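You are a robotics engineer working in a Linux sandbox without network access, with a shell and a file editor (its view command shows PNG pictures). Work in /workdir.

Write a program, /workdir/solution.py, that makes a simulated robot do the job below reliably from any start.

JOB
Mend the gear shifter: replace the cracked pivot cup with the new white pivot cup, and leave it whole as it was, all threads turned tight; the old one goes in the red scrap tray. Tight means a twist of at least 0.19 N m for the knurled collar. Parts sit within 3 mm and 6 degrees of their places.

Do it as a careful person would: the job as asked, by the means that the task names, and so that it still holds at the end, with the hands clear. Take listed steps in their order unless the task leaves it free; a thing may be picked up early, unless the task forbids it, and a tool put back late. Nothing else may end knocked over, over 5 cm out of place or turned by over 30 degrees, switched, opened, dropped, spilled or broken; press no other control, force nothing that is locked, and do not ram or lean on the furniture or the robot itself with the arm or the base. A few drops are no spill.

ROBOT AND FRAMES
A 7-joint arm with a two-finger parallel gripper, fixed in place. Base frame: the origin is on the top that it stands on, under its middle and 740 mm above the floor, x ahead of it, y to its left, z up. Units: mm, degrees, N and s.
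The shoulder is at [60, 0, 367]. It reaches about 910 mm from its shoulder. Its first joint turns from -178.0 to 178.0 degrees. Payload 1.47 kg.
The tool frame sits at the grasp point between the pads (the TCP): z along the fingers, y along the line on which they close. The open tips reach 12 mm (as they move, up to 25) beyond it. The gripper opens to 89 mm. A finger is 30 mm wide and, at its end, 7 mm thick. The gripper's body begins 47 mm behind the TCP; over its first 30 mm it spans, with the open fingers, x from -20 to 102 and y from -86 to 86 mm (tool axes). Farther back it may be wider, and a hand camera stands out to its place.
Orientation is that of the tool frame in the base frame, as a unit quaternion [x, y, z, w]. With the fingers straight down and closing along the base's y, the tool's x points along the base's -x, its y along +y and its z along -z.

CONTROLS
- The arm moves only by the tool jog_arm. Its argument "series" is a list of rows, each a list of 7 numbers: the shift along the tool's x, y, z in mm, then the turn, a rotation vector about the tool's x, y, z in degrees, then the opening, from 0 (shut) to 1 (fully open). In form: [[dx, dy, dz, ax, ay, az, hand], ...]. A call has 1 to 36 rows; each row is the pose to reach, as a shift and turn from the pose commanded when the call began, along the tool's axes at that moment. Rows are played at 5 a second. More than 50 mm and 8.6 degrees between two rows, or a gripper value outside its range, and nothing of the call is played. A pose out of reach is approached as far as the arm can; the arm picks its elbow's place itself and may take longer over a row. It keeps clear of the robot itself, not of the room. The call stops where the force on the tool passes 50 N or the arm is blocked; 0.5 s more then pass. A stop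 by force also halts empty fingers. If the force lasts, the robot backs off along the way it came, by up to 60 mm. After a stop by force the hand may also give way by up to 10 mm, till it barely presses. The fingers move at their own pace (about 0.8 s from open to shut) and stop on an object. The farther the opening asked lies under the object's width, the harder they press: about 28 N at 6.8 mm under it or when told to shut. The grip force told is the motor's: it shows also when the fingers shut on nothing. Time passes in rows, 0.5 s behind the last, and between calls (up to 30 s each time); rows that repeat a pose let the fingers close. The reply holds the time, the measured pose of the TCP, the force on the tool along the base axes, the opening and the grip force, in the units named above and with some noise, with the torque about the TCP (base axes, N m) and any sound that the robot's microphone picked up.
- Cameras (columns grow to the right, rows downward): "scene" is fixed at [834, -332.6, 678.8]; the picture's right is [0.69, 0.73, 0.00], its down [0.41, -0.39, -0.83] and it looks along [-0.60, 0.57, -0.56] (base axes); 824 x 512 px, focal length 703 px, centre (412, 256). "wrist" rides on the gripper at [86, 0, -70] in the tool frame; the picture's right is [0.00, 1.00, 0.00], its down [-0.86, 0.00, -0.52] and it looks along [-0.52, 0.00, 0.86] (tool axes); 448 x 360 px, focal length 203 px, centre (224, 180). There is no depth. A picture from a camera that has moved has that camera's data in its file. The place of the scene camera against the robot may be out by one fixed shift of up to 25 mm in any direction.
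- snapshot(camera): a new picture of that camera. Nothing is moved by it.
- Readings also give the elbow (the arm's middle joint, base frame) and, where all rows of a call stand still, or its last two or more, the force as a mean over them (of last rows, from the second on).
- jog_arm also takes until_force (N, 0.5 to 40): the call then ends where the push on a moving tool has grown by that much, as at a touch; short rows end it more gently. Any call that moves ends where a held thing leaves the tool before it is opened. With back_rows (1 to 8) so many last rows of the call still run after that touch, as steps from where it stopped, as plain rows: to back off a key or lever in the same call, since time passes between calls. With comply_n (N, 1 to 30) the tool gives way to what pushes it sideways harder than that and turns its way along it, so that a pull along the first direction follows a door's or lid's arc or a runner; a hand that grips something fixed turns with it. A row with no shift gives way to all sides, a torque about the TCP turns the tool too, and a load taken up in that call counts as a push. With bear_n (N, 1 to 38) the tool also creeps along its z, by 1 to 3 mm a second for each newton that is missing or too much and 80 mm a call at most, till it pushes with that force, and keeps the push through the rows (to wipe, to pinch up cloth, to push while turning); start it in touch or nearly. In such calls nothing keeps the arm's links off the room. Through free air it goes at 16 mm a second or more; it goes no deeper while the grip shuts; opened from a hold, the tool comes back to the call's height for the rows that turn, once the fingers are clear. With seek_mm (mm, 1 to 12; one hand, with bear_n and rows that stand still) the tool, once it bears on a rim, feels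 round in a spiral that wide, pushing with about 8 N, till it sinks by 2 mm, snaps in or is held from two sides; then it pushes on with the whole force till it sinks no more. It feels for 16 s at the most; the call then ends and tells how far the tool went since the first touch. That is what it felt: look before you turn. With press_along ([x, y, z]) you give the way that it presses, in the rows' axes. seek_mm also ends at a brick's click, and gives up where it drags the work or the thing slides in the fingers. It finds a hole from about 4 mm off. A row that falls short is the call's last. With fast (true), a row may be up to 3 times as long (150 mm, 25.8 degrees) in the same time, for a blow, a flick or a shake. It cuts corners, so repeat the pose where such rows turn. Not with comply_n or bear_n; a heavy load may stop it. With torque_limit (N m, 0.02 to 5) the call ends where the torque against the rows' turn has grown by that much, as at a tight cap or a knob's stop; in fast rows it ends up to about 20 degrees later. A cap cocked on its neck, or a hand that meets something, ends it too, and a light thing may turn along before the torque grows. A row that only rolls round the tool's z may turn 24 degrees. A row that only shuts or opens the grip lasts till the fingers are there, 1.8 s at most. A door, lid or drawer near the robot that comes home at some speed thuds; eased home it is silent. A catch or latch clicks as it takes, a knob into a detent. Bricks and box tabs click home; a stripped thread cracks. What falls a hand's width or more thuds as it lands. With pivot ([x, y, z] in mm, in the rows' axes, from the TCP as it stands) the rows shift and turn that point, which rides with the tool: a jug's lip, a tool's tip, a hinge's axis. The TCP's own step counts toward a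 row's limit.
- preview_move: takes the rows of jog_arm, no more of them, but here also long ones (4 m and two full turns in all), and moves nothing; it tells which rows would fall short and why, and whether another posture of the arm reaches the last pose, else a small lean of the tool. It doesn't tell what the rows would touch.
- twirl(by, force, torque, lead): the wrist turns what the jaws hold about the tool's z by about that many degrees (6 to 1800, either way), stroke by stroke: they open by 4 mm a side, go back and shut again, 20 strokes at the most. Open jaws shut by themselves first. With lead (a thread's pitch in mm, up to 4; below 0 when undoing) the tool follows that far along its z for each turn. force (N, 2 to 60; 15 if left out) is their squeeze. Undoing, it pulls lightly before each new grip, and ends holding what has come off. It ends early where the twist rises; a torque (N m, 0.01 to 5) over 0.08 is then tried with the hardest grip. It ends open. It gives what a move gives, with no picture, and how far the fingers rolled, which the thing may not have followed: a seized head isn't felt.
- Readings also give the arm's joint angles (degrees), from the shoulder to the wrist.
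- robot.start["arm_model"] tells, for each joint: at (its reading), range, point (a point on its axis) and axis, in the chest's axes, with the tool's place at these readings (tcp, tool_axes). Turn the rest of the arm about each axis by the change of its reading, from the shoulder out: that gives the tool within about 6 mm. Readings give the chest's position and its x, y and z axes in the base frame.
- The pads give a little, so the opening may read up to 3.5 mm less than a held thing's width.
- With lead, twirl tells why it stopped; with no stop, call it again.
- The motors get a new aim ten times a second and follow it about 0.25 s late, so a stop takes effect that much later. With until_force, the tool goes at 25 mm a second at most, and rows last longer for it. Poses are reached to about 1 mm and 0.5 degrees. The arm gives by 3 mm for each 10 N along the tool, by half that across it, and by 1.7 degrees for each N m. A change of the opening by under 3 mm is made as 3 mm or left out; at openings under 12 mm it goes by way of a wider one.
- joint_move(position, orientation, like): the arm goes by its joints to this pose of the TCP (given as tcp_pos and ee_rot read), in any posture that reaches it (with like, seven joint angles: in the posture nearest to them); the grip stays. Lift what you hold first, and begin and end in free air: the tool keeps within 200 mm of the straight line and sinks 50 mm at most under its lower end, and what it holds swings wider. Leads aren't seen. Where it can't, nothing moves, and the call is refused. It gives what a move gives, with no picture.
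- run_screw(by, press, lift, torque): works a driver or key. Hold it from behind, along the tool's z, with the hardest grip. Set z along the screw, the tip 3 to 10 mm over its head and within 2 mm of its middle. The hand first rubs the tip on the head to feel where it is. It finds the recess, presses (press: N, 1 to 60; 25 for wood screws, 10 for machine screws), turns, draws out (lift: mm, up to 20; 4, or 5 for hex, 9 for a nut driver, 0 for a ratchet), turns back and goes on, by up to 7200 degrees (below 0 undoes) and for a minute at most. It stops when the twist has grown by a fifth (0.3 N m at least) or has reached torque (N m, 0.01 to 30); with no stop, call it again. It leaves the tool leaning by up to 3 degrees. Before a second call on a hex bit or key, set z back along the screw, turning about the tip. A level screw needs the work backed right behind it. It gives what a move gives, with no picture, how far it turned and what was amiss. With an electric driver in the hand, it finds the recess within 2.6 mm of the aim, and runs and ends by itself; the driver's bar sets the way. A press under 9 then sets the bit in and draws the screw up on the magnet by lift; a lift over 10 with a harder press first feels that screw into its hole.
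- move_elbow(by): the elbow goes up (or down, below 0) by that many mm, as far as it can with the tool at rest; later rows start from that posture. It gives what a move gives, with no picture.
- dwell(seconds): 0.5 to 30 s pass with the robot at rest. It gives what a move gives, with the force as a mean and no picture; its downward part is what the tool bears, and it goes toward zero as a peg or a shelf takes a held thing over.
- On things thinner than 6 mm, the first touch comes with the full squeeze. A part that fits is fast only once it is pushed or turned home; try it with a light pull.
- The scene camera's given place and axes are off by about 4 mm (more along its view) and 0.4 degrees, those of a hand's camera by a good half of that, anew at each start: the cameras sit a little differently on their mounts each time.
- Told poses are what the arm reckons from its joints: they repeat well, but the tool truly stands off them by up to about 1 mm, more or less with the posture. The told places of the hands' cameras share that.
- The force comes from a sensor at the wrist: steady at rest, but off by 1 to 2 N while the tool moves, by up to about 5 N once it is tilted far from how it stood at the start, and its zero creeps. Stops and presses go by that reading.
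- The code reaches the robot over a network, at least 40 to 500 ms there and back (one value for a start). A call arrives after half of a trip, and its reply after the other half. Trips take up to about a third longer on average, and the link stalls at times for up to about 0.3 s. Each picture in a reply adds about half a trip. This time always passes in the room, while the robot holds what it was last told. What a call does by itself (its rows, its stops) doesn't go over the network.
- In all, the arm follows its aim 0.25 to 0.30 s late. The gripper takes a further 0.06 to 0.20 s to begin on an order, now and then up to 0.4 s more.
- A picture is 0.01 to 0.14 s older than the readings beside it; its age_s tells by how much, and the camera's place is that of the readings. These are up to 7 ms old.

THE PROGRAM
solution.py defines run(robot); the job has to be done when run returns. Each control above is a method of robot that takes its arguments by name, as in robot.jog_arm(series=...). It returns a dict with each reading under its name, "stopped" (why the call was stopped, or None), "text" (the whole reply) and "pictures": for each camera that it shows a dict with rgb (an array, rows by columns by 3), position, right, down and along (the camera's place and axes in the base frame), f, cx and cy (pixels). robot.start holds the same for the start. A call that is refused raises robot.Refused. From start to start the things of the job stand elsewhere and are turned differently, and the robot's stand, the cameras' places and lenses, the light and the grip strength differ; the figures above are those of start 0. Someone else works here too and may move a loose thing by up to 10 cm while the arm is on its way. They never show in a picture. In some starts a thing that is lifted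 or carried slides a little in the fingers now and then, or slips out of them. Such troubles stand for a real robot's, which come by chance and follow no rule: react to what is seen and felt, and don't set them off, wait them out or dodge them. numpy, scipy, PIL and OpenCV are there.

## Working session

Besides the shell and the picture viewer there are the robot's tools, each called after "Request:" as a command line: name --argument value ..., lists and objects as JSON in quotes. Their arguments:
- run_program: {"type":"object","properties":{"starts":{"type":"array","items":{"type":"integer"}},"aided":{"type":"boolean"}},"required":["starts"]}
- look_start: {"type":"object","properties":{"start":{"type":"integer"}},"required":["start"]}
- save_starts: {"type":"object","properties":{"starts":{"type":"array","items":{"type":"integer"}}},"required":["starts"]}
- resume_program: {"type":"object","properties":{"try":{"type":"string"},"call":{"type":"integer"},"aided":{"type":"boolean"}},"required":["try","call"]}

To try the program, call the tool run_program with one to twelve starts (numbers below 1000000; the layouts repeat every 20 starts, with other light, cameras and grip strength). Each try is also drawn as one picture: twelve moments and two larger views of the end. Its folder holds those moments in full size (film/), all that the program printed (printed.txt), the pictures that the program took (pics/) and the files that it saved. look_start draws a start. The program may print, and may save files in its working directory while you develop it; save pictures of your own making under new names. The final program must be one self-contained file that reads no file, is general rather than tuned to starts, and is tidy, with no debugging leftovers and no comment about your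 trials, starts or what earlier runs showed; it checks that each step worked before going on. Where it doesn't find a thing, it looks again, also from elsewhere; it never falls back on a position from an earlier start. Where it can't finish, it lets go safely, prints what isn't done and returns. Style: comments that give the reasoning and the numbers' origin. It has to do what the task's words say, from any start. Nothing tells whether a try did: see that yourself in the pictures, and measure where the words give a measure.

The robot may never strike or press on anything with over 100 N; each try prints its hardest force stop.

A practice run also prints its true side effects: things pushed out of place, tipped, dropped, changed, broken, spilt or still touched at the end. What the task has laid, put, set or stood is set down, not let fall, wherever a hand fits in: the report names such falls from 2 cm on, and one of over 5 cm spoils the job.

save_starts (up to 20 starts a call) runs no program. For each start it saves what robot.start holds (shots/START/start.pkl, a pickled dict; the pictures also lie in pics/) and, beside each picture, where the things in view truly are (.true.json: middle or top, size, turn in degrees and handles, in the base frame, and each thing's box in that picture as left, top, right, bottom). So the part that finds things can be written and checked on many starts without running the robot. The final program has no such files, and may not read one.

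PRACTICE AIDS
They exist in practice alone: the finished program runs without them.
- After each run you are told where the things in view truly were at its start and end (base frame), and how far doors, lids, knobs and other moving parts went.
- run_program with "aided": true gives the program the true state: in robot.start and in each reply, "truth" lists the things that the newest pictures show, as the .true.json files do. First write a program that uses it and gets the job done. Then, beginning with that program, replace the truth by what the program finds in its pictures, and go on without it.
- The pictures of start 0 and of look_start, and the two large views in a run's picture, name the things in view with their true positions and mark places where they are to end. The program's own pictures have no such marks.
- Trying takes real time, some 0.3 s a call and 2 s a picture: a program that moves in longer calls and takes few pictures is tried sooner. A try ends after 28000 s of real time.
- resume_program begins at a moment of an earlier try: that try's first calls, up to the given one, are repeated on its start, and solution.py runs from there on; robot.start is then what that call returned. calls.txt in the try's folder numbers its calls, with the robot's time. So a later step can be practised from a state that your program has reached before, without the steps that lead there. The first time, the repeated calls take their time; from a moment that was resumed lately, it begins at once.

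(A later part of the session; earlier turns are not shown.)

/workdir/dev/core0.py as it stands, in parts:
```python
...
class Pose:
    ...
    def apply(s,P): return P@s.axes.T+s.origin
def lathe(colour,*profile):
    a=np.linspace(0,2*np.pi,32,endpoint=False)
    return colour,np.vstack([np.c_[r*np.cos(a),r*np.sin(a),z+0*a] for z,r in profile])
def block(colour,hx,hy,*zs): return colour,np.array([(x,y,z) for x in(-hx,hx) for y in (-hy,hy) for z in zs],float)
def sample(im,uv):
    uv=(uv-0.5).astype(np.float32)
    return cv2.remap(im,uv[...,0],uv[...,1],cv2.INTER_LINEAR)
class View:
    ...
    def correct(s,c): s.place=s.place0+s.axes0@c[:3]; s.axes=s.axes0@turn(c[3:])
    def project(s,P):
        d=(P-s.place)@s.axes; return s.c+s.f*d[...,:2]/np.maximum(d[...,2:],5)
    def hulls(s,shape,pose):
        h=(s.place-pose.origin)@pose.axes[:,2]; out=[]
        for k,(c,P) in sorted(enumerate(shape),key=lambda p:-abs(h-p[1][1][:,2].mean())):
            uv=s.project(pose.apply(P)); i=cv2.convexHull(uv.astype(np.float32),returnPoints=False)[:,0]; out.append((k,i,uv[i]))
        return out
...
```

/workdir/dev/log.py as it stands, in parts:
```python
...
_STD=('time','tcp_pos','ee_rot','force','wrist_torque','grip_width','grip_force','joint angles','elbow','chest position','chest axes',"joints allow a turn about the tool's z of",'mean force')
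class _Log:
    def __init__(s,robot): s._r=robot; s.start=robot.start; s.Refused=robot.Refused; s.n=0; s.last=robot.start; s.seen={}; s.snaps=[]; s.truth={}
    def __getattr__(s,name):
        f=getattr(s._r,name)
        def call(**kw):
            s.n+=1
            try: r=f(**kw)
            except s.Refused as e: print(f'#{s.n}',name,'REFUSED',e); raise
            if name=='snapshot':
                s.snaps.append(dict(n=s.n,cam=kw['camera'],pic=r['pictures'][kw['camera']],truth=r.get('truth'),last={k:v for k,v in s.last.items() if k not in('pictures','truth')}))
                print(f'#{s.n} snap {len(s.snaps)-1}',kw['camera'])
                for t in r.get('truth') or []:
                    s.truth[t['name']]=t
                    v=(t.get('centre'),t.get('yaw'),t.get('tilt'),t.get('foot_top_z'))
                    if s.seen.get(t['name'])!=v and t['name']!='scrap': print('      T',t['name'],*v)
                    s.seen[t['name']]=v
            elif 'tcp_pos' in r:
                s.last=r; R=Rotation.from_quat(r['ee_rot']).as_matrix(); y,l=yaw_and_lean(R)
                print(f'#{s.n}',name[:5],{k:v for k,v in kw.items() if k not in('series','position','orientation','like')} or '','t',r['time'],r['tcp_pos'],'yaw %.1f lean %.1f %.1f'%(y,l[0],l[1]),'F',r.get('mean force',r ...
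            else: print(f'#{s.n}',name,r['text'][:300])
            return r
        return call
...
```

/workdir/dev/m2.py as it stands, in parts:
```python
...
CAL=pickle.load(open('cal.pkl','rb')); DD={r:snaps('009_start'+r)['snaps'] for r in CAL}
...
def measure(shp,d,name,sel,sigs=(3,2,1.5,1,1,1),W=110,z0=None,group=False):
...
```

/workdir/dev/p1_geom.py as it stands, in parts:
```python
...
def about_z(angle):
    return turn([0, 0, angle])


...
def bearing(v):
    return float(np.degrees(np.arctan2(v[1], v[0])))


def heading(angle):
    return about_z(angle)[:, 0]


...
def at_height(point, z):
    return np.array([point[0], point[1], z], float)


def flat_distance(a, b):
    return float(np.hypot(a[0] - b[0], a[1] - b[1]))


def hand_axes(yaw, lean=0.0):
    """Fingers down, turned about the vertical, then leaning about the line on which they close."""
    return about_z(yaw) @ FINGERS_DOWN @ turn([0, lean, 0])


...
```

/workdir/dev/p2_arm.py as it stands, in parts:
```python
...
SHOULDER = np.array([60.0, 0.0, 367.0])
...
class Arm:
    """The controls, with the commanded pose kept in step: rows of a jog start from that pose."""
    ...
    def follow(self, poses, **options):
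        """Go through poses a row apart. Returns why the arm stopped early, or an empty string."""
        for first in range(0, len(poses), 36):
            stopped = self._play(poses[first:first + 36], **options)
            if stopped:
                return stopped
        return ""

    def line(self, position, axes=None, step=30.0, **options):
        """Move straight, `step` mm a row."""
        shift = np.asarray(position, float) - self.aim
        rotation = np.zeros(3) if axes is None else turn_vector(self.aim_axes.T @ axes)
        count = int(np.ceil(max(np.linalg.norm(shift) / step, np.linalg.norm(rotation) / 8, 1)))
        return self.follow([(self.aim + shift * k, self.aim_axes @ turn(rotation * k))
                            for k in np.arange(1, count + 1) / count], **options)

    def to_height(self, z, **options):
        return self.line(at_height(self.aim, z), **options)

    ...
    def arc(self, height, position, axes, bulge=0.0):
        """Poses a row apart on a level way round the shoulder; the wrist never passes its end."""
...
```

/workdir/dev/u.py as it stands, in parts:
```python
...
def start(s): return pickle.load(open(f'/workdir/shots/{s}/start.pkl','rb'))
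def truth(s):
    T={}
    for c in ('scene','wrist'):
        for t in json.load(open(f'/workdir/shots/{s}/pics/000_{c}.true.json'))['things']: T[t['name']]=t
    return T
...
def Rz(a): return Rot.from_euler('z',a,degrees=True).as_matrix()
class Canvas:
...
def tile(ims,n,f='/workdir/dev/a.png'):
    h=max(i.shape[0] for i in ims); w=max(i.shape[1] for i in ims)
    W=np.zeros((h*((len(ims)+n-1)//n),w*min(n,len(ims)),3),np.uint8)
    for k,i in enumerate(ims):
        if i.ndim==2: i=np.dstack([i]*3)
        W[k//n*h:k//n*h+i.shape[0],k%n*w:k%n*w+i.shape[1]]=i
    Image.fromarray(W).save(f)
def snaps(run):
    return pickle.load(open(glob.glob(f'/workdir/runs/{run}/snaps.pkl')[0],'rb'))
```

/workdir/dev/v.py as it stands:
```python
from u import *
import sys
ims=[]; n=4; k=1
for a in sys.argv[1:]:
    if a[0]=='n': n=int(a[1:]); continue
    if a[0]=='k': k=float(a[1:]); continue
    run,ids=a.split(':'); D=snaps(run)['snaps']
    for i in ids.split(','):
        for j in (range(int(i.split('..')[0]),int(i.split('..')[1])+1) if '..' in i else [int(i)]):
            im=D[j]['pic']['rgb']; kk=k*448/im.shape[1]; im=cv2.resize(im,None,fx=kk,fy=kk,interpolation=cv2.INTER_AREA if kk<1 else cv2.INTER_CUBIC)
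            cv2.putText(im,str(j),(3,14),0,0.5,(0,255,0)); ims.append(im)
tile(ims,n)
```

View /workdir/dev/a.png

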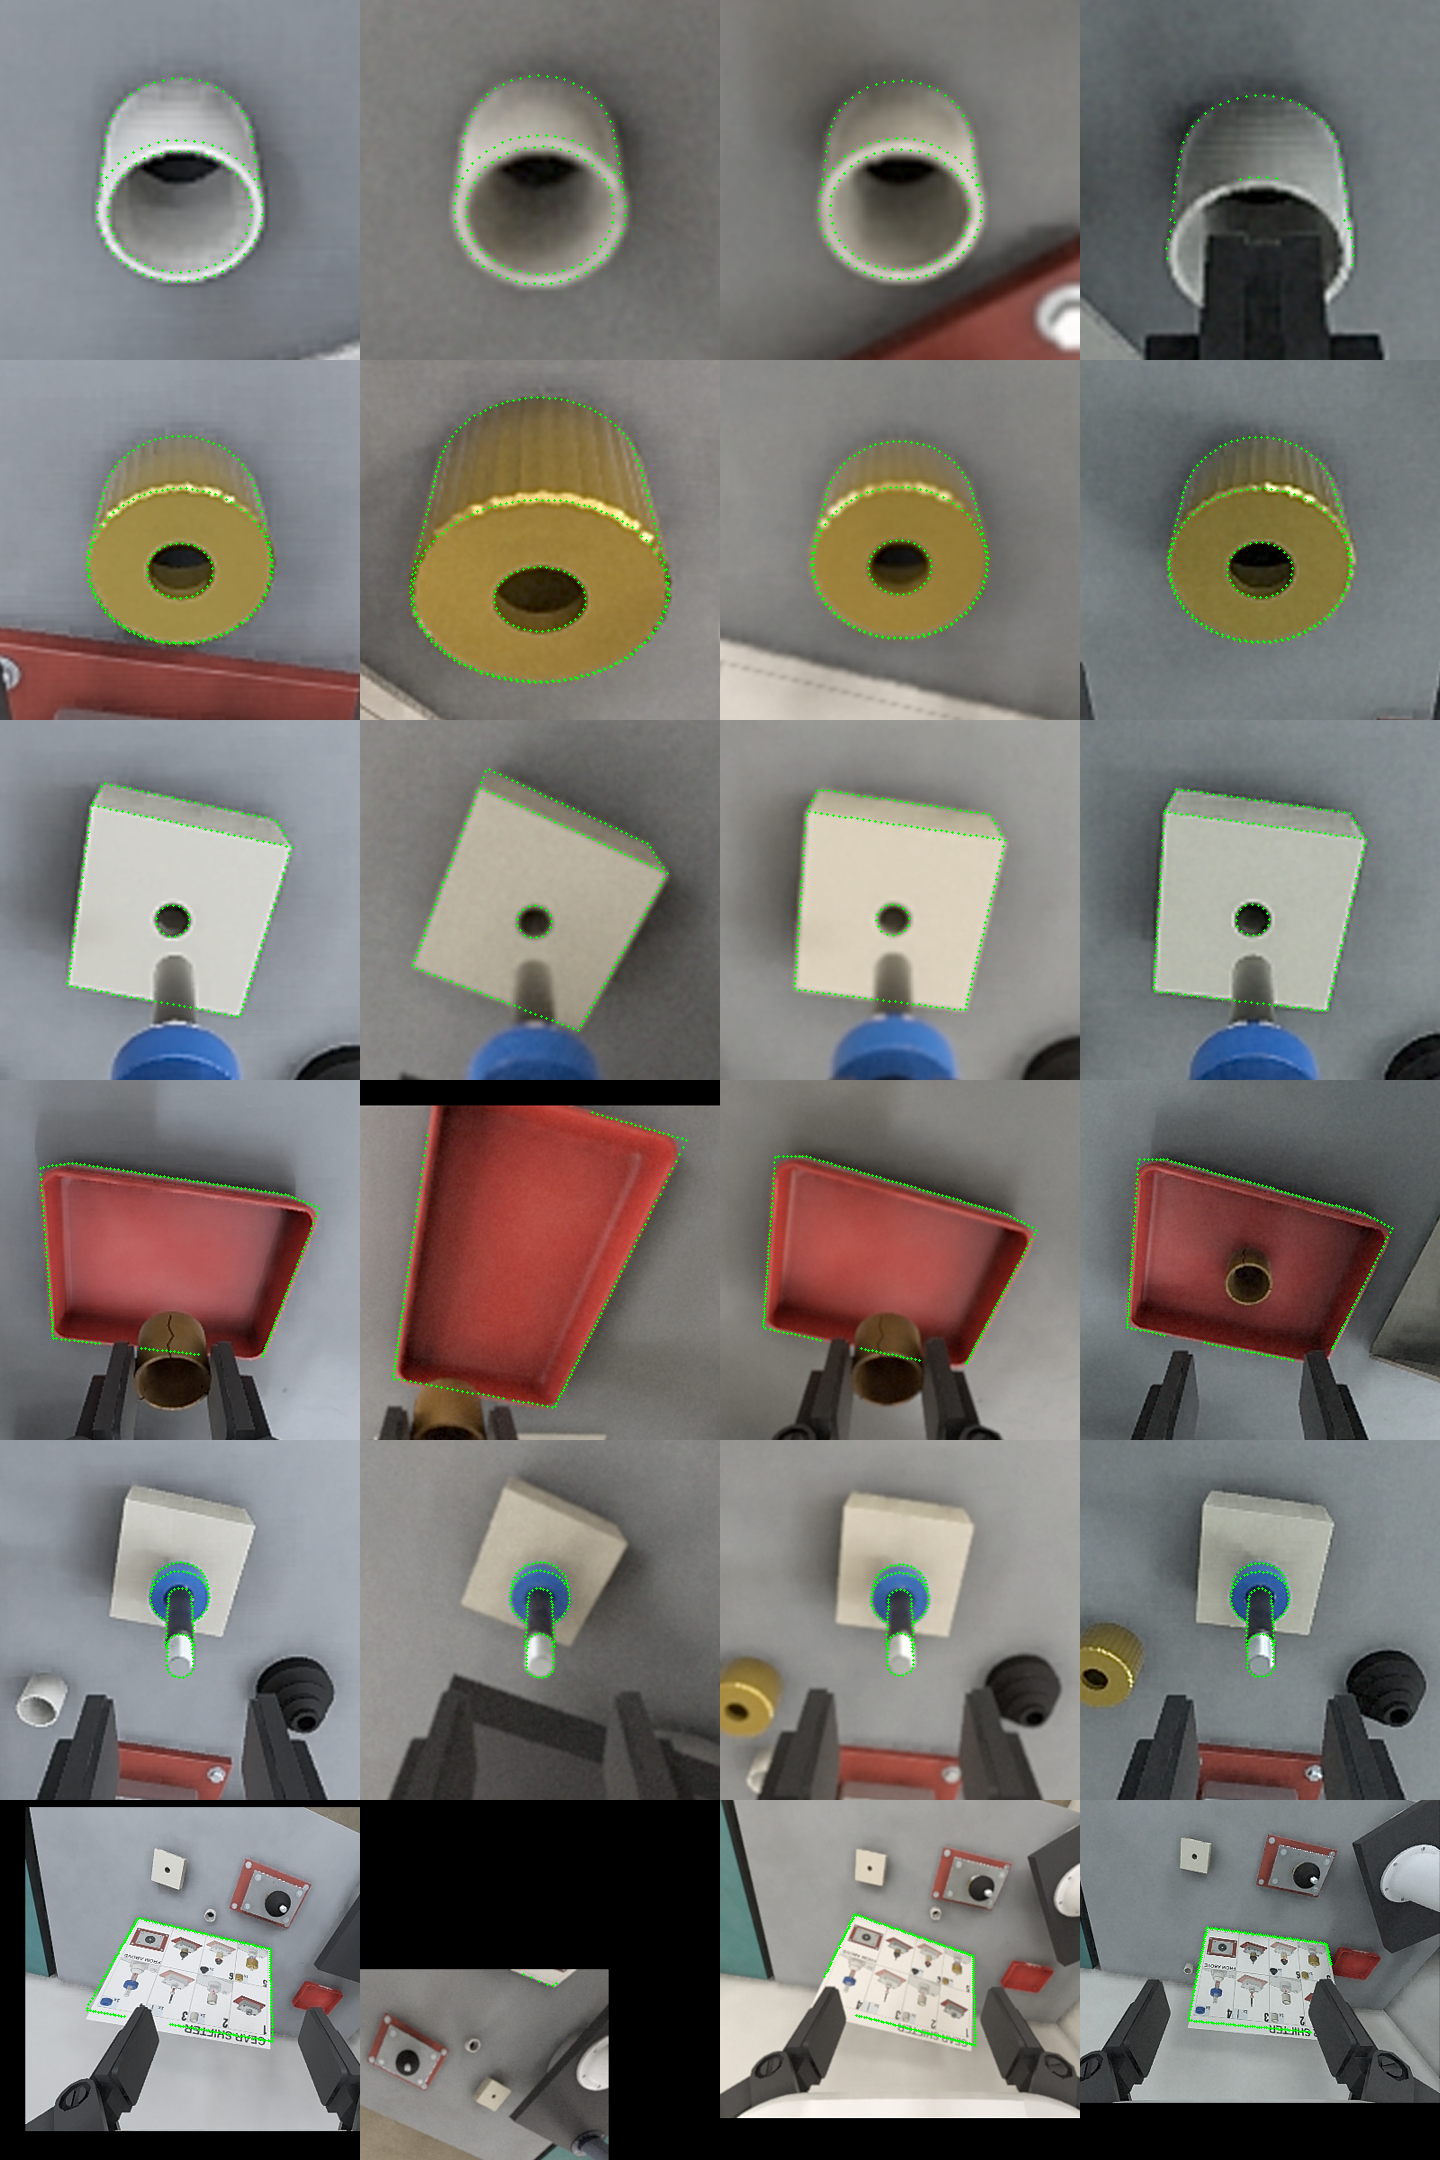

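```bash
cd /workdir/dev; python3 - <<'E'
s=open('m2.py').read().split('near=lambda')[0]
exec(s)
leaf=lambda d:[('w',np.array([(x,y,z) for x in(-d[0],d[0]) for y,z in((d[1],0),(d[2],d[3]))]))]
measure(leaf,[210,-96.5,54,264],'leaflet',lambda i,s,t:3<=i<=10,W=400,group=True,sigs=(3,2,1.5,1,1))
ims=[]
for r,i in (('34',45),('23',45),('21',10),('31',9),('34',46),('34',10)):
    T={}
    for s in DD[r][i::-1][::-1]: T.update({t['name']:t for t in s['truth']})
    t=T['leaflet']; v=View(DD[r][i]); v.correct(CAL[r][3:]); p=dict(v.p); p['position']=v.place; p['right'],p['down'],p['along']=v.axes.T; p['rgb']=(255*(p['rgb']/255)**.6).astype(np.uint8)
    c=Canvas(p,1.45); P=Pose(at_height(t['centre'],0),about_z(t['yaw']))
    c.line(P.apply(np.array([(-210,-96,0),(210,-96,0),(210,54,264),(-210,54,264)])),closed=True)
    c.line(P.apply(np.array([(-210,-96,4),(210,-96,4),(210,96,4),(-210,96,4)])),(255,0,0),closed=True)
    for x in (-126,126): c.line(P.apply(np.array([(x,80,4),(x,10,185),(x,-90,4)])),(0,0,255),closed=True)
    ims.append(c.im)
tile(ims,3)
E
```

```text
leaflet 10 [211.1 -95.7  54.  266. ] [0.68 0.39 0.43 0.01]
```

View /workdir/dev/a.png

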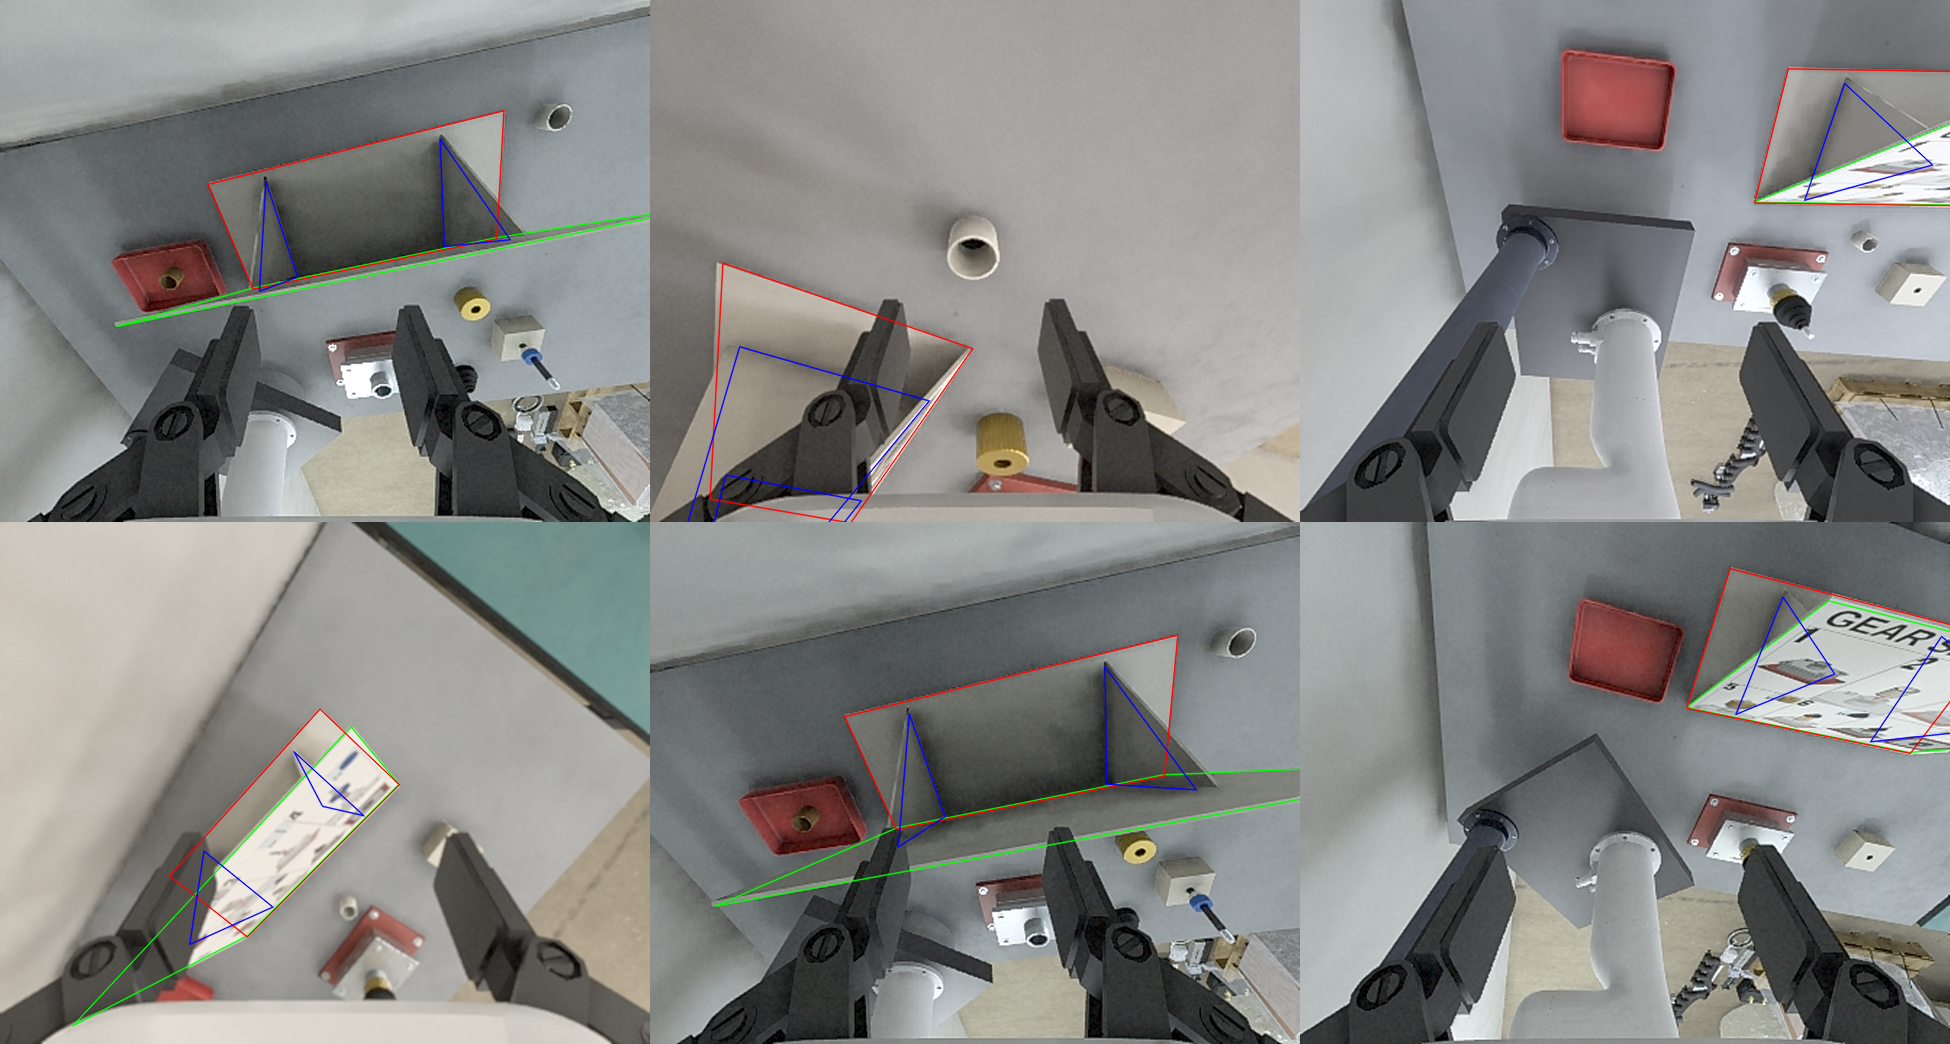

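```bash
cd /workdir/dev; cat > c4.py <<'E'
from core0 import *
np.set_printoptions(suppress=True,linewidth=170,precision=2)
CAL=pickle.load(open('cal.pkl','rb'))
SH={'white pivot cup':[lathe('cup',(0,15),(29,15)),lathe('cupin',(29,13))],'cracked pivot cup':[lathe('old',(19,15),(29,15)),lathe('oldin',(29,13))],
'knurled collar':[lathe('knurl',(0,25),(36,25)),lathe('brass',(36,25)),lathe('x',(36,9))],'rubber dust boot':[lathe('boot',(0,28),(15,28),(42,10)),lathe('x',(42,6),(66,6))],
'lever holder':[block('holderside',35,35,0,40),block('holder',35,35,40),lathe('x',(40,7))],'red scrap tray':[block('tray',70,50,0,30)],
'blue seat ring':[lathe('ring',(0,15),(12,15)),lathe('shaft',(12,6),(55,6)),lathe('tip',(55,5),(71,5))],
'shift lever':[block('plate',95,65,-37,-28),block('housing',70,48,19),lathe('x',(39,29),(130,15))]}
ST={}
for r in CAL:
    D=snaps('009_start'+r)['snaps']; v=View(D[5]); v.correct(CAL[r][3:]); a=np.linspace(0,6.28,200)
    ref=np.median(sample(v.rgb,v.project(Pose([*CAL[r][:2],0],about_z(CAL[r][2])).apply(np.c_[135*np.cos(a),110*np.sin(a),0*a]))[None])[0],0)
    for i,s in enumerate(D):
        if s['cam']!='wrist' or (r=='34' and i>44): continue
        v=View(s); v.correct(CAL[r][3:]); L=np.log(v.rgb/ref+.06)-np.log(1.06); F=np.dstack([L.mean(-1),L[...,0]-L[...,1],L[...,1]-L[...,2],L[...,0]-L[...,2]])
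        for n,S in SH.items():
            if n not in v.T: continue
            t=v.T[n]; z=t['foot_top_z'][0]
            if n=='knurled collar' and (i<22 or z>5): continue
            if n=='white pivot cup' and z>5: continue
            if n=='cracked pivot cup' and not 38<=i<=44: continue
            if n=='blue seat ring' and not(30<=i<=58): continue
            if n in('lever holder','red scrap tray') and i>34 and i!=42: continue
            if n=='shift lever' and i>15: continue
            lab=np.zeros((360,448),np.uint8)
            for k,_,uv in v.hulls(S,Pose([*t['centre'][:2],z],about_z(t['yaw']))): cv2.fillConvexPoly(lab,((uv-.5)*16).astype(np.int32),k+1,shift=4)
            for k,(c,_) in enumerate(S):
                m=(cv2.erode((lab==k+1).astype(np.uint8),np.ones((3,3)))>0)&(v.open>0)
                if m.sum()>8 and c!='x': x=F[m]; ST.setdefault(c,[]).append(x[np.random.randint(len(x),size=60)])
for c,x in ST.items():
    x=np.vstack(x); print('%-10s'%c,*[np.percentile(x[:,k],[8,25,50,75,92]) for k in range(4)])
E
python3 c4.py; python3 -c "
from u import *
print({t['name'] for s in snaps('009_start21')['snaps'] for t in s['truth']})"
```

```text
cupin      [-1.55 -0.91 -0.45 -0.13  0.12] [0.01 0.03 0.04 0.05 0.07] [0.05 0.07 0.09 0.11 0.15] [0.07 0.1  0.12 0.16 0.21]
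boot       [-2.24 -1.98 -1.73 -1.46 -1.2 ] [-0.03  0.    0.03  0.06  0.1 ] [-0.02  0.01  0.04  0.08  0.14] [-0.01  0.03  0.07  0.12  0.19]
plate      [-1.26 -0.87 -0.6  -0.43 -0.04] [0.15 0.55 0.73 0.8  0.86] [0.01 0.07 0.11 0.14 0.17] [0.17 0.62 0.84 0.94 1.02]
housing    [-0.26 -0.13 -0.03  0.14  0.46] [-0.02 -0.01 -0.    0.    0.02] [-0.02  0.    0.01  0.03  0.05] [-0.03 -0.01  0.01  0.03  0.06]
cup        [-0.64 -0.26  0.03  0.28  0.46] [0.   0.02 0.03 0.04 0.05] [0.03 0.05 0.06 0.08 0.11] [0.03 0.07 0.09 0.12 0.15]
tray       [-1.49 -1.25 -1.05 -0.86 -0.65] [0.19 1.04 1.17 1.25 1.35] [0.02 0.06 0.1  0.13 0.17] [0.21 1.12 1.27 1.36 1.48]
holderside [-0.59 -0.38 -0.19  0.11  0.31] [0.04 0.05 0.07 0.08 0.09] [0.1  0.12 0.15 0.16 0.18] [0.14 0.18 0.22 0.24 0.26]
holder     [0.24 0.33 0.4  0.47 0.54] [0.03 0.04 0.05 0.05 0.06] [0.09 0.1  0.11 0.12 0.13] [0.13 0.15 0.16 0.17 0.18]
knurl      [-1.16 -0.89 -0.71 -0.56 -0.39] [0.05 0.13 0.18 0.21 0.24] [0.1  0.3  0.55 0.76 0.88] [0.16 0.43 0.74 0.98 1.11]
brass      [-0.62 -0.47 -0.36 -0.23  0.35] [0.07 0.18 0.23 0.23 0.24] [0.34 0.66 0.86 0.91 0.95] [0.43 0.85 1.08 1.15 1.19]
ring       [-1.05 -0.79 -0.53 -0.37 -0.19] [-0.79 -0.71 -0.61 -0.46 -0.21] [-0.72 -0.68 -0.64 -0.58 -0.42] [-1.51 -1.39 -1.25 -1.04 -0.63]
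shaft      [-2.18 -1.9  -1.62 -1.25 -0.96] [-0.13 -0.07 -0.03  0.01  0.06] [-0.29 -0.19 -0.1  -0.01  0.05] [-0.41 -0.24 -0.12 -0.01  0.09]
tip        [-0.87 -0.34  0.02  0.2   0.46] [-0.07 -0.05 -0.03 -0.02 -0.  ] [-0.04 -0.02 -0.    0.02  0.03] [-0.1  -0.07 -0.03 -0.    0.02]
old        [-1.61 -1.29 -0.98 -0.66 -0.42] [0.32 0.36 0.38 0.44 0.58] [0.47 0.55 0.6  0.66 0.72] [0.83 0.93 1.01 1.09 1.22]
oldin      [-2.54 -2.34 -2.1  -1.7  -1.24] [0.24 0.34 0.39 0.44 0.5 ] [0.1  0.27 0.44 0.55 0.66] [0.38 0.66 0.84 0.96 1.08]
{'knurled collar', 'lever holder', 'shift lever', 'red scrap tray', 'blue seat ring', 'rubber dust boot', 'scrap', 'leaflet', 'white pivot cup', 'cracked pivot cup'}
```

```bash
cd /workdir/dev; cat > layouts.py <<'E'
from u import *
import re
src=open('/workdir/dev/aided.py').read(); TAB=eval(re.search(r'TAB=(\{.*\})\n',src)[1])
def layout(s):
    T={}
    for f in sorted(glob.glob('/workdir/runs/*/truth0.json')):
        if int(re.search(r'start(\d+)',f)[1])%20==s: T.update(json.load(open(f)))
    T.update(truth(s))
    if 'leaflet' not in T and 'white pivot cup' in T and tuple(T['white pivot cup']['centre'][:2]) in TAB: T['leaflet']=TAB[tuple(T['white pivot cup']['centre'][:2])]
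    return T
if __name__=='__main__':
  for s in range(20):
    T=layout(s); z=start(s); t=T.get('shift lever') or T.get('rubber dust boot')
    if not t: print(s,list(T),z['tcp_pos']); continue
    S=np.array(t['centre']); A=Rz(t['yaw']); f=lambda p:((np.array(p)-S)@A)[:2].round()
    o=[s,'S',S[:2],t['yaw'],'tcp',f(z['tcp_pos']),'base',f([0,0,0])]
    if 'white pivot cup' in T: o+=['cup',f(T['white pivot cup']['centre'])]
    if 'leaflet' in T:
        L=T['leaflet']; o+=['leaf',f(L['centre']),L['yaw']-t['yaw']]
        if 'white pivot cup' in T: o+=['cup in leaf',((np.array(T['white pivot cup']['centre'])-L['centre'])@Rz(L['yaw']))[:2].round()]
    print(*o)
E
python3 layouts.py; ls ../runs/009_start21 ../runs/009_start21/film | head -30; tail -5 ../runs/009_start21/calls.txt
```

```text
0 S [380.  90.] 0.0 tcp [  67. -212.] base [-380.  -90.] cup [150.  94.] leaf [  1. 329.] -1.0 cup in leaf [ 153. -232.]
1 S [330.  90.] 0.0 tcp [-166.  299.] base [-330.  -90.] cup [141.  99.] leaf [128. 258.] 5.0 cup in leaf [  -1. -160.]
2 S [380.  40.] 0.0 tcp [-124.  292.] base [-380.  -40.] cup [161. 100.] leaf [ 40. 380.] -2.0 cup in leaf [ 131. -276.]
3 S [ 262. -134.] -45.0 tcp [ 34. 268.] base [-280.  -91.] cup [377. 200.] leaf [ 78. 272.] -4.0 cup in leaf [303. -51.]
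4 S [ -10. -380.] -90.0 tcp [130. 133.] base [-380.   10.] cup [133. 215.] leaf [ 24. 376.] -3.0 cup in leaf [ 117. -155.]
5 S [470. 210.] 180.0 tcp [ 63. 336.] base [470. 210.] cup [140. 102.] leaf [ 13. 342.] -348.0 cup in leaf [  74. -261.]
6 S [ -10. -380.] -90.0 tcp [-11. 288.] base [-380.   10.] cup [115. 147.] leaf [109. 322.] 1.0 cup in leaf [   3. -175.]
7 S [470. 110.] 180.0 tcp [ 127. -195.] base [470. 110.] cup [243. 365.]
8 S [ -10. -380.] -90.0 tcp [ 22. -78.] base [-380.   10.] cup [317. 101.]
9 S [330.  40.] 0.0 tcp [-61. 233.] base [-330.  -40.] cup [276. 126.] leaf [  8. 376.] 0.0 cup in leaf [ 268. -250.]
10 S [ 262. -134.] -45.0 tcp [158. -79.] base [-280.  -91.] cup [ 82. 150.]
11 S [ 262. -134.] -45.0 tcp [145.  93.] base [-280.  -91.] cup [ 71. 105.] leaf [122. 291.] -9.0 cup in leaf [ -21. -192.]
12 S [330. -10.] 0.0 tcp [ 81. 223.] base [-330.   10.] cup [186.  32.] leaf [124. 315.] -10.0 cup in leaf [ 110. -268.]
13 S [380.  40.] 0.0 tcp [ 30. 299.] base [-380.  -40.] cup [163. 125.] leaf [125. 301.] -6.0 cup in leaf [  56. -171.]
14 S [ 262. -134.] -45.0 tcp [-20. 270.] base [-280.  -91.] cup [266. 409.] leaf [  6. 320.] 3.0 cup in leaf [264.  75.]
15 S [254. 410.] -135.0 tcp [ 74. -59.] base [470. 110.] cup [187. 205.]
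16 S [ -10. -380.] -90.0 tcp [ 98. -30.] base [-380.   10.] cup [234. 105.] leaf [ 20. 320.] -9.0 cup in leaf [ 245. -179.]
17 S [ 481. -184.] 135.0 tcp [139. -92.] base [470. 210.] cup [274. 415.]
18 S [380.  90.] 0.0 tcp [  38. -234.] base [-380.  -90.] cup [ -4. 119.]
19 S [380.  90.] 0.0 tcp [  77. -166.] base [-380.  -90.] cup [226. 154.]
../runs/009_start21:
calls.txt
film
film.png
pics
printed.txt
snaps.pkl
solution.py

../runs/009_start21/film:
00_0s.png
01_12s.png
02_44s.png
03_63s.png
04_88s.png
05_116s.png
06_151s.png
07_188s.png
08_239s.png
09_283s.png
10_351s.png
11_429s.png
274 426.3 s jog_arm
275 427.2 s jog_arm
276 427.3 s snapshot
277 429.0 s jog_arm
278 429.2 s snapshot
```

```bash
cd /workdir; cat > dev/e7.py <<'E'
def run(robot):
    import json
    arm=Arm(robot); T=robot.truth
    for t in robot.start['truth']: T[t['name']]=t
    snap=lambda c='wrist': robot.snapshot(camera=c)
    arm.to_height(480); az=bearing(arm.aim-SHOULDER); P=arm.aim
    for roll in (120,0,-120):
        arm.follow(arm.arc(480,P,hand_axes(az+180-roll))); snap()
    S=at_height((T.get('shift lever') or T['rubber dust boot'])['centre'],0)
    az=bearing(S-SHOULDER); P=at_height(SHOULDER+heading(az)*max(400,flat_distance(S,SHOULDER)),480)
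    for roll in (-150,-90,-30,30,90,150):
        arm.follow(arm.arc(480,P,hand_axes(az+180-roll))); snap()
    arm.line(at_height(S,330)); arm.to_height(215)
    for roll,z in ((135,215),(45,180),(-45,215),(-135,180)): arm.line(at_height(S,z),hand_axes(az+180-roll)); snap()
    json.dump(T,open('truth0.json','w'))
E
python3 - <<'E'
s=open('/workdir/dev/log.py').read()
s=s.replace("class _Log:","_LF=open('log.txt','w')\ndef _p(*a): print(*a,file=_LF,flush=True)\nclass _Log:").replace("print(f'#","_p(f'#").replace("print('      T'","_p('      T'")
open('/workdir/dev/log.py','w').write(s)
E
cat dev/p1_geom.py dev/p2_arm.py dev/e7.py dev/log.py > solution.py
```

```text
(no output)
```

Request:
run_program --starts '[47,48,50,56,57,58,59,55,40,44,53,41]' --aided true

```text
start 47: the program ran to its end; ended at 45 s after 29 calls; force stops 0; side effects: none; picture: runs/010_start47/film.png
truly, at the start (base frame, mm): white pivot cup middle [227.0, -255.0, 15.0], turned 160.0 degrees; shift lever middle [470.0, 110.0, 102.0], turned 180.0 degrees; rubber dust boot middle [470.0, 110.0, 121.0], turned -180.0 degrees; knurled collar middle [470.0, 110.0, 94.0], turned 180.0 degrees; scrap top [790.0, -160.0, 4.0], turned -180.0 degrees; leaflet middle [486.0, -268.0, 133.0], turned -178.0 degrees; red scrap tray middle [790.0, -160.0, 15.0], turned -180.0 degrees
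truly, at the end (base frame, mm): white pivot cup middle [227.0, -255.0, 15.0], turned 160.0 degrees; shift lever middle [470.0, 110.0, 102.0], turned 180.0 degrees; rubber dust boot middle [470.0, 110.0, 121.0], turned -180.0 degrees; knurled collar middle [470.0, 110.0, 94.0], turned 180.0 degrees; scrap top [790.0, -160.0, 4.0], turned -180.0 degrees; lever holder middle [200.0, 90.0, 20.0], turned -180.0 degrees; leaflet middle [486.0, -268.0, 133.0], turned -178.0 degrees
cpu 0 snaps 13

start 48: the program ran to its end; ended at 50 s after 29 calls; force stops 0; side effects: none; picture: runs/010_start48/film.png
truly, at the start (base frame, mm): white pivot cup middle [91.0, -697.0, 15.0], turned -178.0 degrees; shift lever middle [-10.0, -380.0, 102.0], turned -90.0 degrees; rubber dust boot middle [-10.0, -380.0, 121.0], turned -90.0 degrees; knurled collar middle [-10.0, -380.0, 94.0], turned -90.0 degrees; scrap top [260.0, -60.0, 4.0], turned -90.0 degrees; lever holder middle [10.0, -650.0, 20.0], turned -90.0 degrees
truly, at the end (base frame, mm): white pivot cup middle [91.0, -697.0, 15.0], turned -178.0 degrees; shift lever middle [-10.0, -380.0, 102.0], turned -90.0 degrees; rubber dust boot middle [-10.0, -380.0, 121.0], turned -90.0 degrees; knurled collar middle [-10.0, -380.0, 94.0], turned -90.0 degrees; scrap top [260.0, -60.0, 4.0], turned -90.0 degrees; lever holder middle [10.0, -650.0, 20.0], turned -90.0 degrees; leaflet middle [337.0, -400.0, 133.0], turned -99.0 degrees
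cpu 0 snaps 13

start 50: the program ran to its end; ended at 52 s after 30 calls; force stops 0; side effects: none; picture: runs/010_start50/film.png
truly, at the start (base frame, mm): white pivot cup middle [426.0, -86.0, 15.0], turned -161.0 degrees; shift lever middle [262.0, -134.0, 102.0], turned -45.0 degrees; rubber dust boot middle [262.0, -134.0, 121.0], turned -45.0 degrees; knurled collar middle [262.0, -134.0, 94.0], turned -45.0 degrees; scrap top [226.0, 283.0, 4.0], turned -45.0 degrees; leaflet middle [527.0, 68.0, 133.0], turned -50.0 degrees; red scrap tray middle [226.0, 283.0, 15.0], turned -45.0 degrees
truly, at the end (base frame, mm): white pivot cup middle [426.0, -86.0, 15.0], turned -161.0 degrees; shift lever middle [262.0, -134.0, 102.0], turned -45.0 degrees; rubber dust boot middle [262.0, -134.0, 121.0], turned -45.0 degrees; knurled collar middle [262.0, -134.0, 94.0], turned -45.0 degrees; lever holder middle [467.0, -311.0, 20.0], turned -45.0 degrees; leaflet middle [527.0, 68.0, 133.0], turned -50.0 degrees
cpu 0 snaps 13

start 56: the program ran to its end; ended at 40 s after 29 calls; force stops 0; side effects: none; picture: runs/010_start56/film.png
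truly, at the start (base frame, mm): white pivot cup middle [95.0, -614.0, 15.0], turned 98.0 degrees; shift lever middle [-10.0, -380.0, 102.0], turned -90.0 degrees; rubber dust boot middle [-10.0, -380.0, 121.0], turned -90.0 degrees; knurled collar middle [-10.0, -380.0, 94.0], turned -90.0 degrees; scrap top [260.0, -60.0, 4.0], turned -90.0 degrees; lever holder middle [10.0, -650.0, 20.0], turned -90.0 degrees
truly, at the end (base frame, mm): white pivot cup middle [95.0, -614.0, 15.0], turned 98.0 degrees; shift lever middle [-10.0, -380.0, 102.0], turned -90.0 degrees; rubber dust boot middle [-10.0, -380.0, 121.0], turned -90.0 degrees; knurled collar middle [-10.0, -380.0, 94.0], turned -90.0 degrees; lever holder middle [10.0, -650.0, 20.0], turned -90.0 degrees; leaflet middle [310.0, -400.0, 133.0], turned -99.0 degrees
cpu 0 snaps 13

start 57: the program ran to its end; ended at 37 s after 29 calls; force stops 0; side effects: none; picture: runs/010_start57/film.png
truly, at the start (base frame, mm): white pivot cup middle [-6.0, -284.0, 15.0], turned 104.0 degrees; shift lever middle [481.0, -184.0, 102.0], turned 135.0 degrees; rubber dust boot middle [481.0, -184.0, 121.0], turned 135.0 degrees; knurled collar middle [481.0, -184.0, 94.0], turned 135.0 degrees; scrap top [516.0, -601.0, 4.0], turned 135.0 degrees; leaflet middle [210.0, -443.0, 133.0], turned 132.0 degrees
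truly, at the end (base frame, mm): white pivot cup middle [-6.0, -284.0, 15.0], turned 104.0 degrees; shift lever middle [481.0, -184.0, 102.0], turned 135.0 degrees; rubber dust boot middle [481.0, -184.0, 121.0], turned 135.0 degrees; knurled collar middle [481.0, -184.0, 94.0], turned 135.0 degrees; scrap top [516.0, -601.0, 4.0], turned 135.0 degrees; lever holder middle [276.0, -7.0, 20.0], turned 135.0 degrees; leaflet middle [210.0, -443.0, 133.0], turned 132.0 degrees
cpu 0 snaps 13

start 58: the program ran to its end; ended at 50 s after 29 calls; force stops 0; side effects: none; picture: runs/010_start58/film.png
truly, at the start (base frame, mm): white pivot cup middle [376.0, 209.0, 15.0], turned 114.0 degrees; shift lever middle [380.0, 90.0, 102.0], turned 0.0 degrees; rubber dust boot middle [380.0, 90.0, 121.0], turned 0.0 degrees; knurled collar middle [380.0, 90.0, 94.0], turned 0.0 degrees; scrap top [60.0, 360.0, 4.0], turned 0.0 degrees; leaflet middle [506.0, 388.0, 133.0], turned 14.0 degrees; red scrap tray middle [60.0, 360.0, 15.0], turned 0.0 degrees
truly, at the end (base frame, mm): white pivot cup middle [376.0, 209.0, 15.0], turned 114.0 degrees; shift lever middle [380.0, 90.0, 102.0], turned 0.0 degrees; rubber dust boot middle [380.0, 90.0, 121.0], turned 0.0 degrees; knurled collar middle [380.0, 90.0, 94.0], turned 0.0 degrees; scrap top [60.0, 360.0, 4.0], turned 0.0 degrees; lever holder middle [650.0, 110.0, 20.0], turned 0.0 degrees; leaflet middle [506.0, 388.0, 133.0], turned 14.0 degrees
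cpu 0 snaps 13

start 59: the program ran to its end; ended at 49 s after 29 calls; force stops 0; side effects: none; picture: runs/010_start59/film.png
truly, at the start (base frame, mm): white pivot cup middle [606.0, 244.0, 15.0], turned -68.0 degrees; shift lever middle [380.0, 90.0, 102.0], turned 0.0 degrees; rubber dust boot middle [380.0, 90.0, 121.0], turned 0.0 degrees; knurled collar middle [380.0, 90.0, 94.0], turned 0.0 degrees; scrap top [60.0, 360.0, 4.0], turned 0.0 degrees; lever holder middle [650.0, 110.0, 20.0], turned 0.0 degrees
truly, at the end (base frame, mm): white pivot cup middle [606.0, 244.0, 15.0], turned -68.0 degrees; shift lever middle [380.0, 90.0, 102.0], turned 0.0 degrees; rubber dust boot middle [380.0, 90.0, 121.0], turned 0.0 degrees; knurled collar middle [380.0, 90.0, 94.0], turned 0.0 degrees; scrap top [60.0, 360.0, 4.0], turned 0.0 degrees; lever holder middle [650.0, 110.0, 20.0], turned 0.0 degrees; leaflet middle [464.0, 439.0, 133.0], turned 0.0 degrees
cpu 0 snaps 13

start 55: the program ran to its end; ended at 50 s after 29 calls; force stops 0; side effects: none; picture: runs/010_start55/film.png
truly, at the start (base frame, mm): white pivot cup middle [267.0, 133.0, 15.0], turned -78.0 degrees; shift lever middle [254.0, 410.0, 102.0], turned -135.0 degrees; rubber dust boot middle [254.0, 410.0, 121.0], turned -135.0 degrees; knurled collar middle [254.0, 410.0, 94.0], turned -135.0 degrees; scrap top [672.0, 446.0, 4.0], turned -135.0 degrees; lever holder middle [78.0, 205.0, 20.0], turned -135.0 degrees; leaflet middle [499.0, 172.0, 133.0], turned -134.0 degrees
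truly, at the end (base frame, mm): white pivot cup middle [267.0, 133.0, 15.0], turned -78.0 degrees; shift lever middle [254.0, 410.0, 102.0], turned -135.0 degrees; rubber dust boot middle [254.0, 410.0, 121.0], turned -135.0 degrees; knurled collar middle [254.0, 410.0, 94.0], turned -135.0 degrees; scrap top [672.0, 446.0, 4.0], turned -135.0 degrees; lever holder middle [78.0, 205.0, 20.0], turned -135.0 degrees; leaflet middle [499.0, 172.0, 133.0], turned -134.0 degrees
cpu 0 snaps 13

start 40: the program ran to its end; ended at 54 s after 30 calls; force stops 0; side effects: none; picture: runs/010_start40/film.png
truly, at the start (base frame, mm): white pivot cup middle [530.0, 184.0, 15.0], turned -166.0 degrees; shift lever middle [380.0, 90.0, 102.0], turned 0.0 degrees; rubber dust boot middle [380.0, 90.0, 121.0], turned 0.0 degrees; knurled collar middle [380.0, 90.0, 94.0], turned 0.0 degrees; scrap top [60.0, 360.0, 4.0], turned 0.0 degrees; lever holder middle [650.0, 110.0, 20.0], turned 0.0 degrees; leaflet middle [381.0, 419.0, 133.0], turned -1.0 degrees
truly, at the end (base frame, mm): white pivot cup middle [530.0, 184.0, 15.0], turned -166.0 degrees; shift lever middle [380.0, 90.0, 102.0], turned 0.0 degrees; rubber dust boot middle [380.0, 90.0, 121.0], turned 0.0 degrees; knurled collar middle [380.0, 90.0, 94.0], turned 0.0 degrees; scrap top [60.0, 360.0, 4.0], turned 0.0 degrees; lever holder middle [650.0, 110.0, 20.0], turned 0.0 degrees; leaflet middle [381.0, 419.0, 133.0], turned -1.0 degrees
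cpu 0 snaps 13

start 44: the program ran to its end; ended at 45 s after 29 calls; force stops 0; side effects: none; picture: runs/010_start44/film.png
truly, at the start (base frame, mm): white pivot cup middle [205.0, -513.0, 15.0], turned 29.0 degrees; shift lever middle [-10.0, -380.0, 102.0], turned -90.0 degrees; rubber dust boot middle [-10.0, -380.0, 121.0], turned -90.0 degrees; knurled collar middle [-10.0, -380.0, 94.0], turned -90.0 degrees; scrap top [260.0, -60.0, 4.0], turned -90.0 degrees; leaflet middle [366.0, -404.0, 133.0], turned -93.0 degrees
truly, at the end (base frame, mm): white pivot cup middle [205.0, -513.0, 15.0], turned 29.0 degrees; shift lever middle [-10.0, -380.0, 102.0], turned -90.0 degrees; rubber dust boot middle [-10.0, -380.0, 121.0], turned -90.0 degrees; knurled collar middle [-10.0, -380.0, 94.0], turned -90.0 degrees; scrap top [260.0, -60.0, 4.0], turned -90.0 degrees; lever holder middle [10.0, -650.0, 20.0], turned -90.0 degrees; leaflet middle [366.0, -404.0, 133.0], turned -93.0 degrees
cpu 0 snaps 13

start 53: the program ran to its end; ended at 46 s after 30 calls; force stops 0; side effects: none; picture: runs/010_start53/film.png
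truly, at the start (base frame, mm): white pivot cup middle [543.0, 165.0, 15.0], turned 179.0 degrees; shift lever middle [380.0, 40.0, 102.0], turned 0.0 degrees; rubber dust boot middle [380.0, 40.0, 121.0], turned 0.0 degrees; knurled collar middle [380.0, 40.0, 94.0], turned 0.0 degrees; lever holder middle [650.0, 60.0, 20.0], turned 0.0 degrees; leaflet middle [505.0, 341.0, 133.0], turned -6.0 degrees
truly, at the end (base frame, mm): white pivot cup middle [543.0, 165.0, 15.0], turned 179.0 degrees; shift lever middle [380.0, 40.0, 102.0], turned 0.0 degrees; rubber dust boot middle [380.0, 40.0, 121.0], turned 0.0 degrees; knurled collar middle [380.0, 40.0, 94.0], turned 0.0 degrees; lever holder middle [650.0, 60.0, 20.0], turned 0.0 degrees; leaflet middle [505.0, 341.0, 133.0], turned -6.0 degrees
cpu 0 snaps 13

start 41: the program ran to its end; ended at 44 s after 29 calls; force stops 0; side effects: none; picture: runs/010_start41/film.png
truly, at the start (base frame, mm): white pivot cup middle [471.0, 189.0, 15.0], turned 19.0 degrees; shift lever middle [330.0, 90.0, 102.0], turned 0.0 degrees; rubber dust boot middle [330.0, 90.0, 121.0], turned 0.0 degrees; knurled collar middle [330.0, 90.0, 94.0], turned 0.0 degrees; scrap top [10.0, 360.0, 4.0], turned 0.0 degrees; leaflet middle [458.0, 348.0, 133.0], turned 5.0 degrees; lever holder middle [600.0, 110.0, 20.0], turned 0.0 degrees
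truly, at the end (base frame, mm): white pivot cup middle [471.0, 189.0, 15.0], turned 19.0 degrees; shift lever middle [330.0, 90.0, 102.0], turned 0.0 degrees; rubber dust boot middle [330.0, 90.0, 121.0], turned 0.0 degrees; knurled collar middle [330.0, 90.0, 94.0], turned 0.0 degrees; leaflet middle [458.0, 348.0, 133.0], turned 5.0 degrees; lever holder middle [600.0, 110.0, 20.0], turned 0.0 degrees
cpu 0 snaps 13
```

```bash
cd /workdir/dev; python3 layouts.py; python3 v.py n4 k1.05 010_start55:4..7 010_start47:4..7 010_start57:4..7
```

```text
0 S [380.  90.] 0.0 tcp [  67. -212.] base [-380.  -90.] cup [150.  94.] leaf [  1. 329.] -1.0 cup in leaf [ 153. -232.]
1 S [330.  90.] 0.0 tcp [-166.  299.] base [-330.  -90.] cup [141.  99.] leaf [128. 258.] 5.0 cup in leaf [  -1. -160.]
2 S [380.  40.] 0.0 tcp [-124.  292.] base [-380.  -40.] cup [161. 100.] leaf [ 40. 380.] -2.0 cup in leaf [ 131. -276.]
3 S [ 262. -134.] -45.0 tcp [ 34. 268.] base [-280.  -91.] cup [377. 200.] leaf [ 78. 272.] -4.0 cup in leaf [303. -51.]
4 S [ -10. -380.] -90.0 tcp [130. 133.] base [-380.   10.] cup [133. 215.] leaf [ 24. 376.] -3.0 cup in leaf [ 117. -155.]
5 S [470. 210.] 180.0 tcp [ 63. 336.] base [470. 210.] cup [140. 102.] leaf [ 13. 342.] -348.0 cup in leaf [  74. -261.]
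6 S [ -10. -380.] -90.0 tcp [-11. 288.] base [-380.   10.] cup [115. 147.] leaf [109. 322.] 1.0 cup in leaf [   3. -175.]
7 S [470. 110.] 180.0 tcp [ 127. -195.] base [470. 110.] cup [243. 365.] leaf [-16. 378.] -358.0 cup in leaf [258. -22.]
8 S [ -10. -380.] -90.0 tcp [ 22. -78.] base [-380.   10.] cup [317. 101.] leaf [ 20. 347.] -9.0 cup in leaf [ 332. -197.]
9 S [330.  40.] 0.0 tcp [-61. 233.] base [-330.  -40.] cup [276. 126.] leaf [  8. 376.] 0.0 cup in leaf [ 268. -250.]
10 S [ 262. -134.] -45.0 tcp [158. -79.] base [-280.  -91.] cup [ 82. 150.] leaf [ 45. 330.] -5.0 cup in leaf [  53. -176.]
11 S [ 262. -134.] -45.0 tcp [145.  93.] base [-280.  -91.] cup [ 71. 105.] leaf [122. 291.] -9.0 cup in leaf [ -21. -192.]
12 S [330. -10.] 0.0 tcp [ 81. 223.] base [-330.   10.] cup [186.  32.] leaf [124. 315.] -10.0 cup in leaf [ 110. -268.]
13 S [380.  40.] 0.0 tcp [ 30. 299.] base [-380.  -40.] cup [163. 125.] leaf [125. 301.] -6.0 cup in leaf [  56. -171.]
14 S [ 262. -134.] -45.0 tcp [-20. 270.] base [-280.  -91.] cup [266. 409.] leaf [  6. 320.] 3.0 cup in leaf [264.  75.]
15 S [254. 410.] -135.0 tcp [ 74. -59.] base [470. 110.] cup [187. 205.] leaf [ -5. 342.] 1.0 cup in leaf [ 189. -140.]
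16 S [ -10. -380.] -90.0 tcp [ 98. -30.] base [-380.   10.] cup [234. 105.] leaf [ 20. 320.] -9.0 cup in leaf [ 245. -179.]
17 S [ 481. -184.] 135.0 tcp [139. -92.] base [470. 210.] cup [274. 415.] leaf [  8. 375.] -3.0 cup in leaf [263.  54.]
18 S [380.  90.] 0.0 tcp [  38. -234.] base [-380.  -90.] cup [ -4. 119.] leaf [126. 298.] 14.0 cup in leaf [-169. -142.]
19 S [380.  90.] 0.0 tcp [  77. -166.] base [-380.  -90.] cup [226. 154.] leaf [ 84. 349.] 0.0 cup in leaf [ 142. -195.]
```

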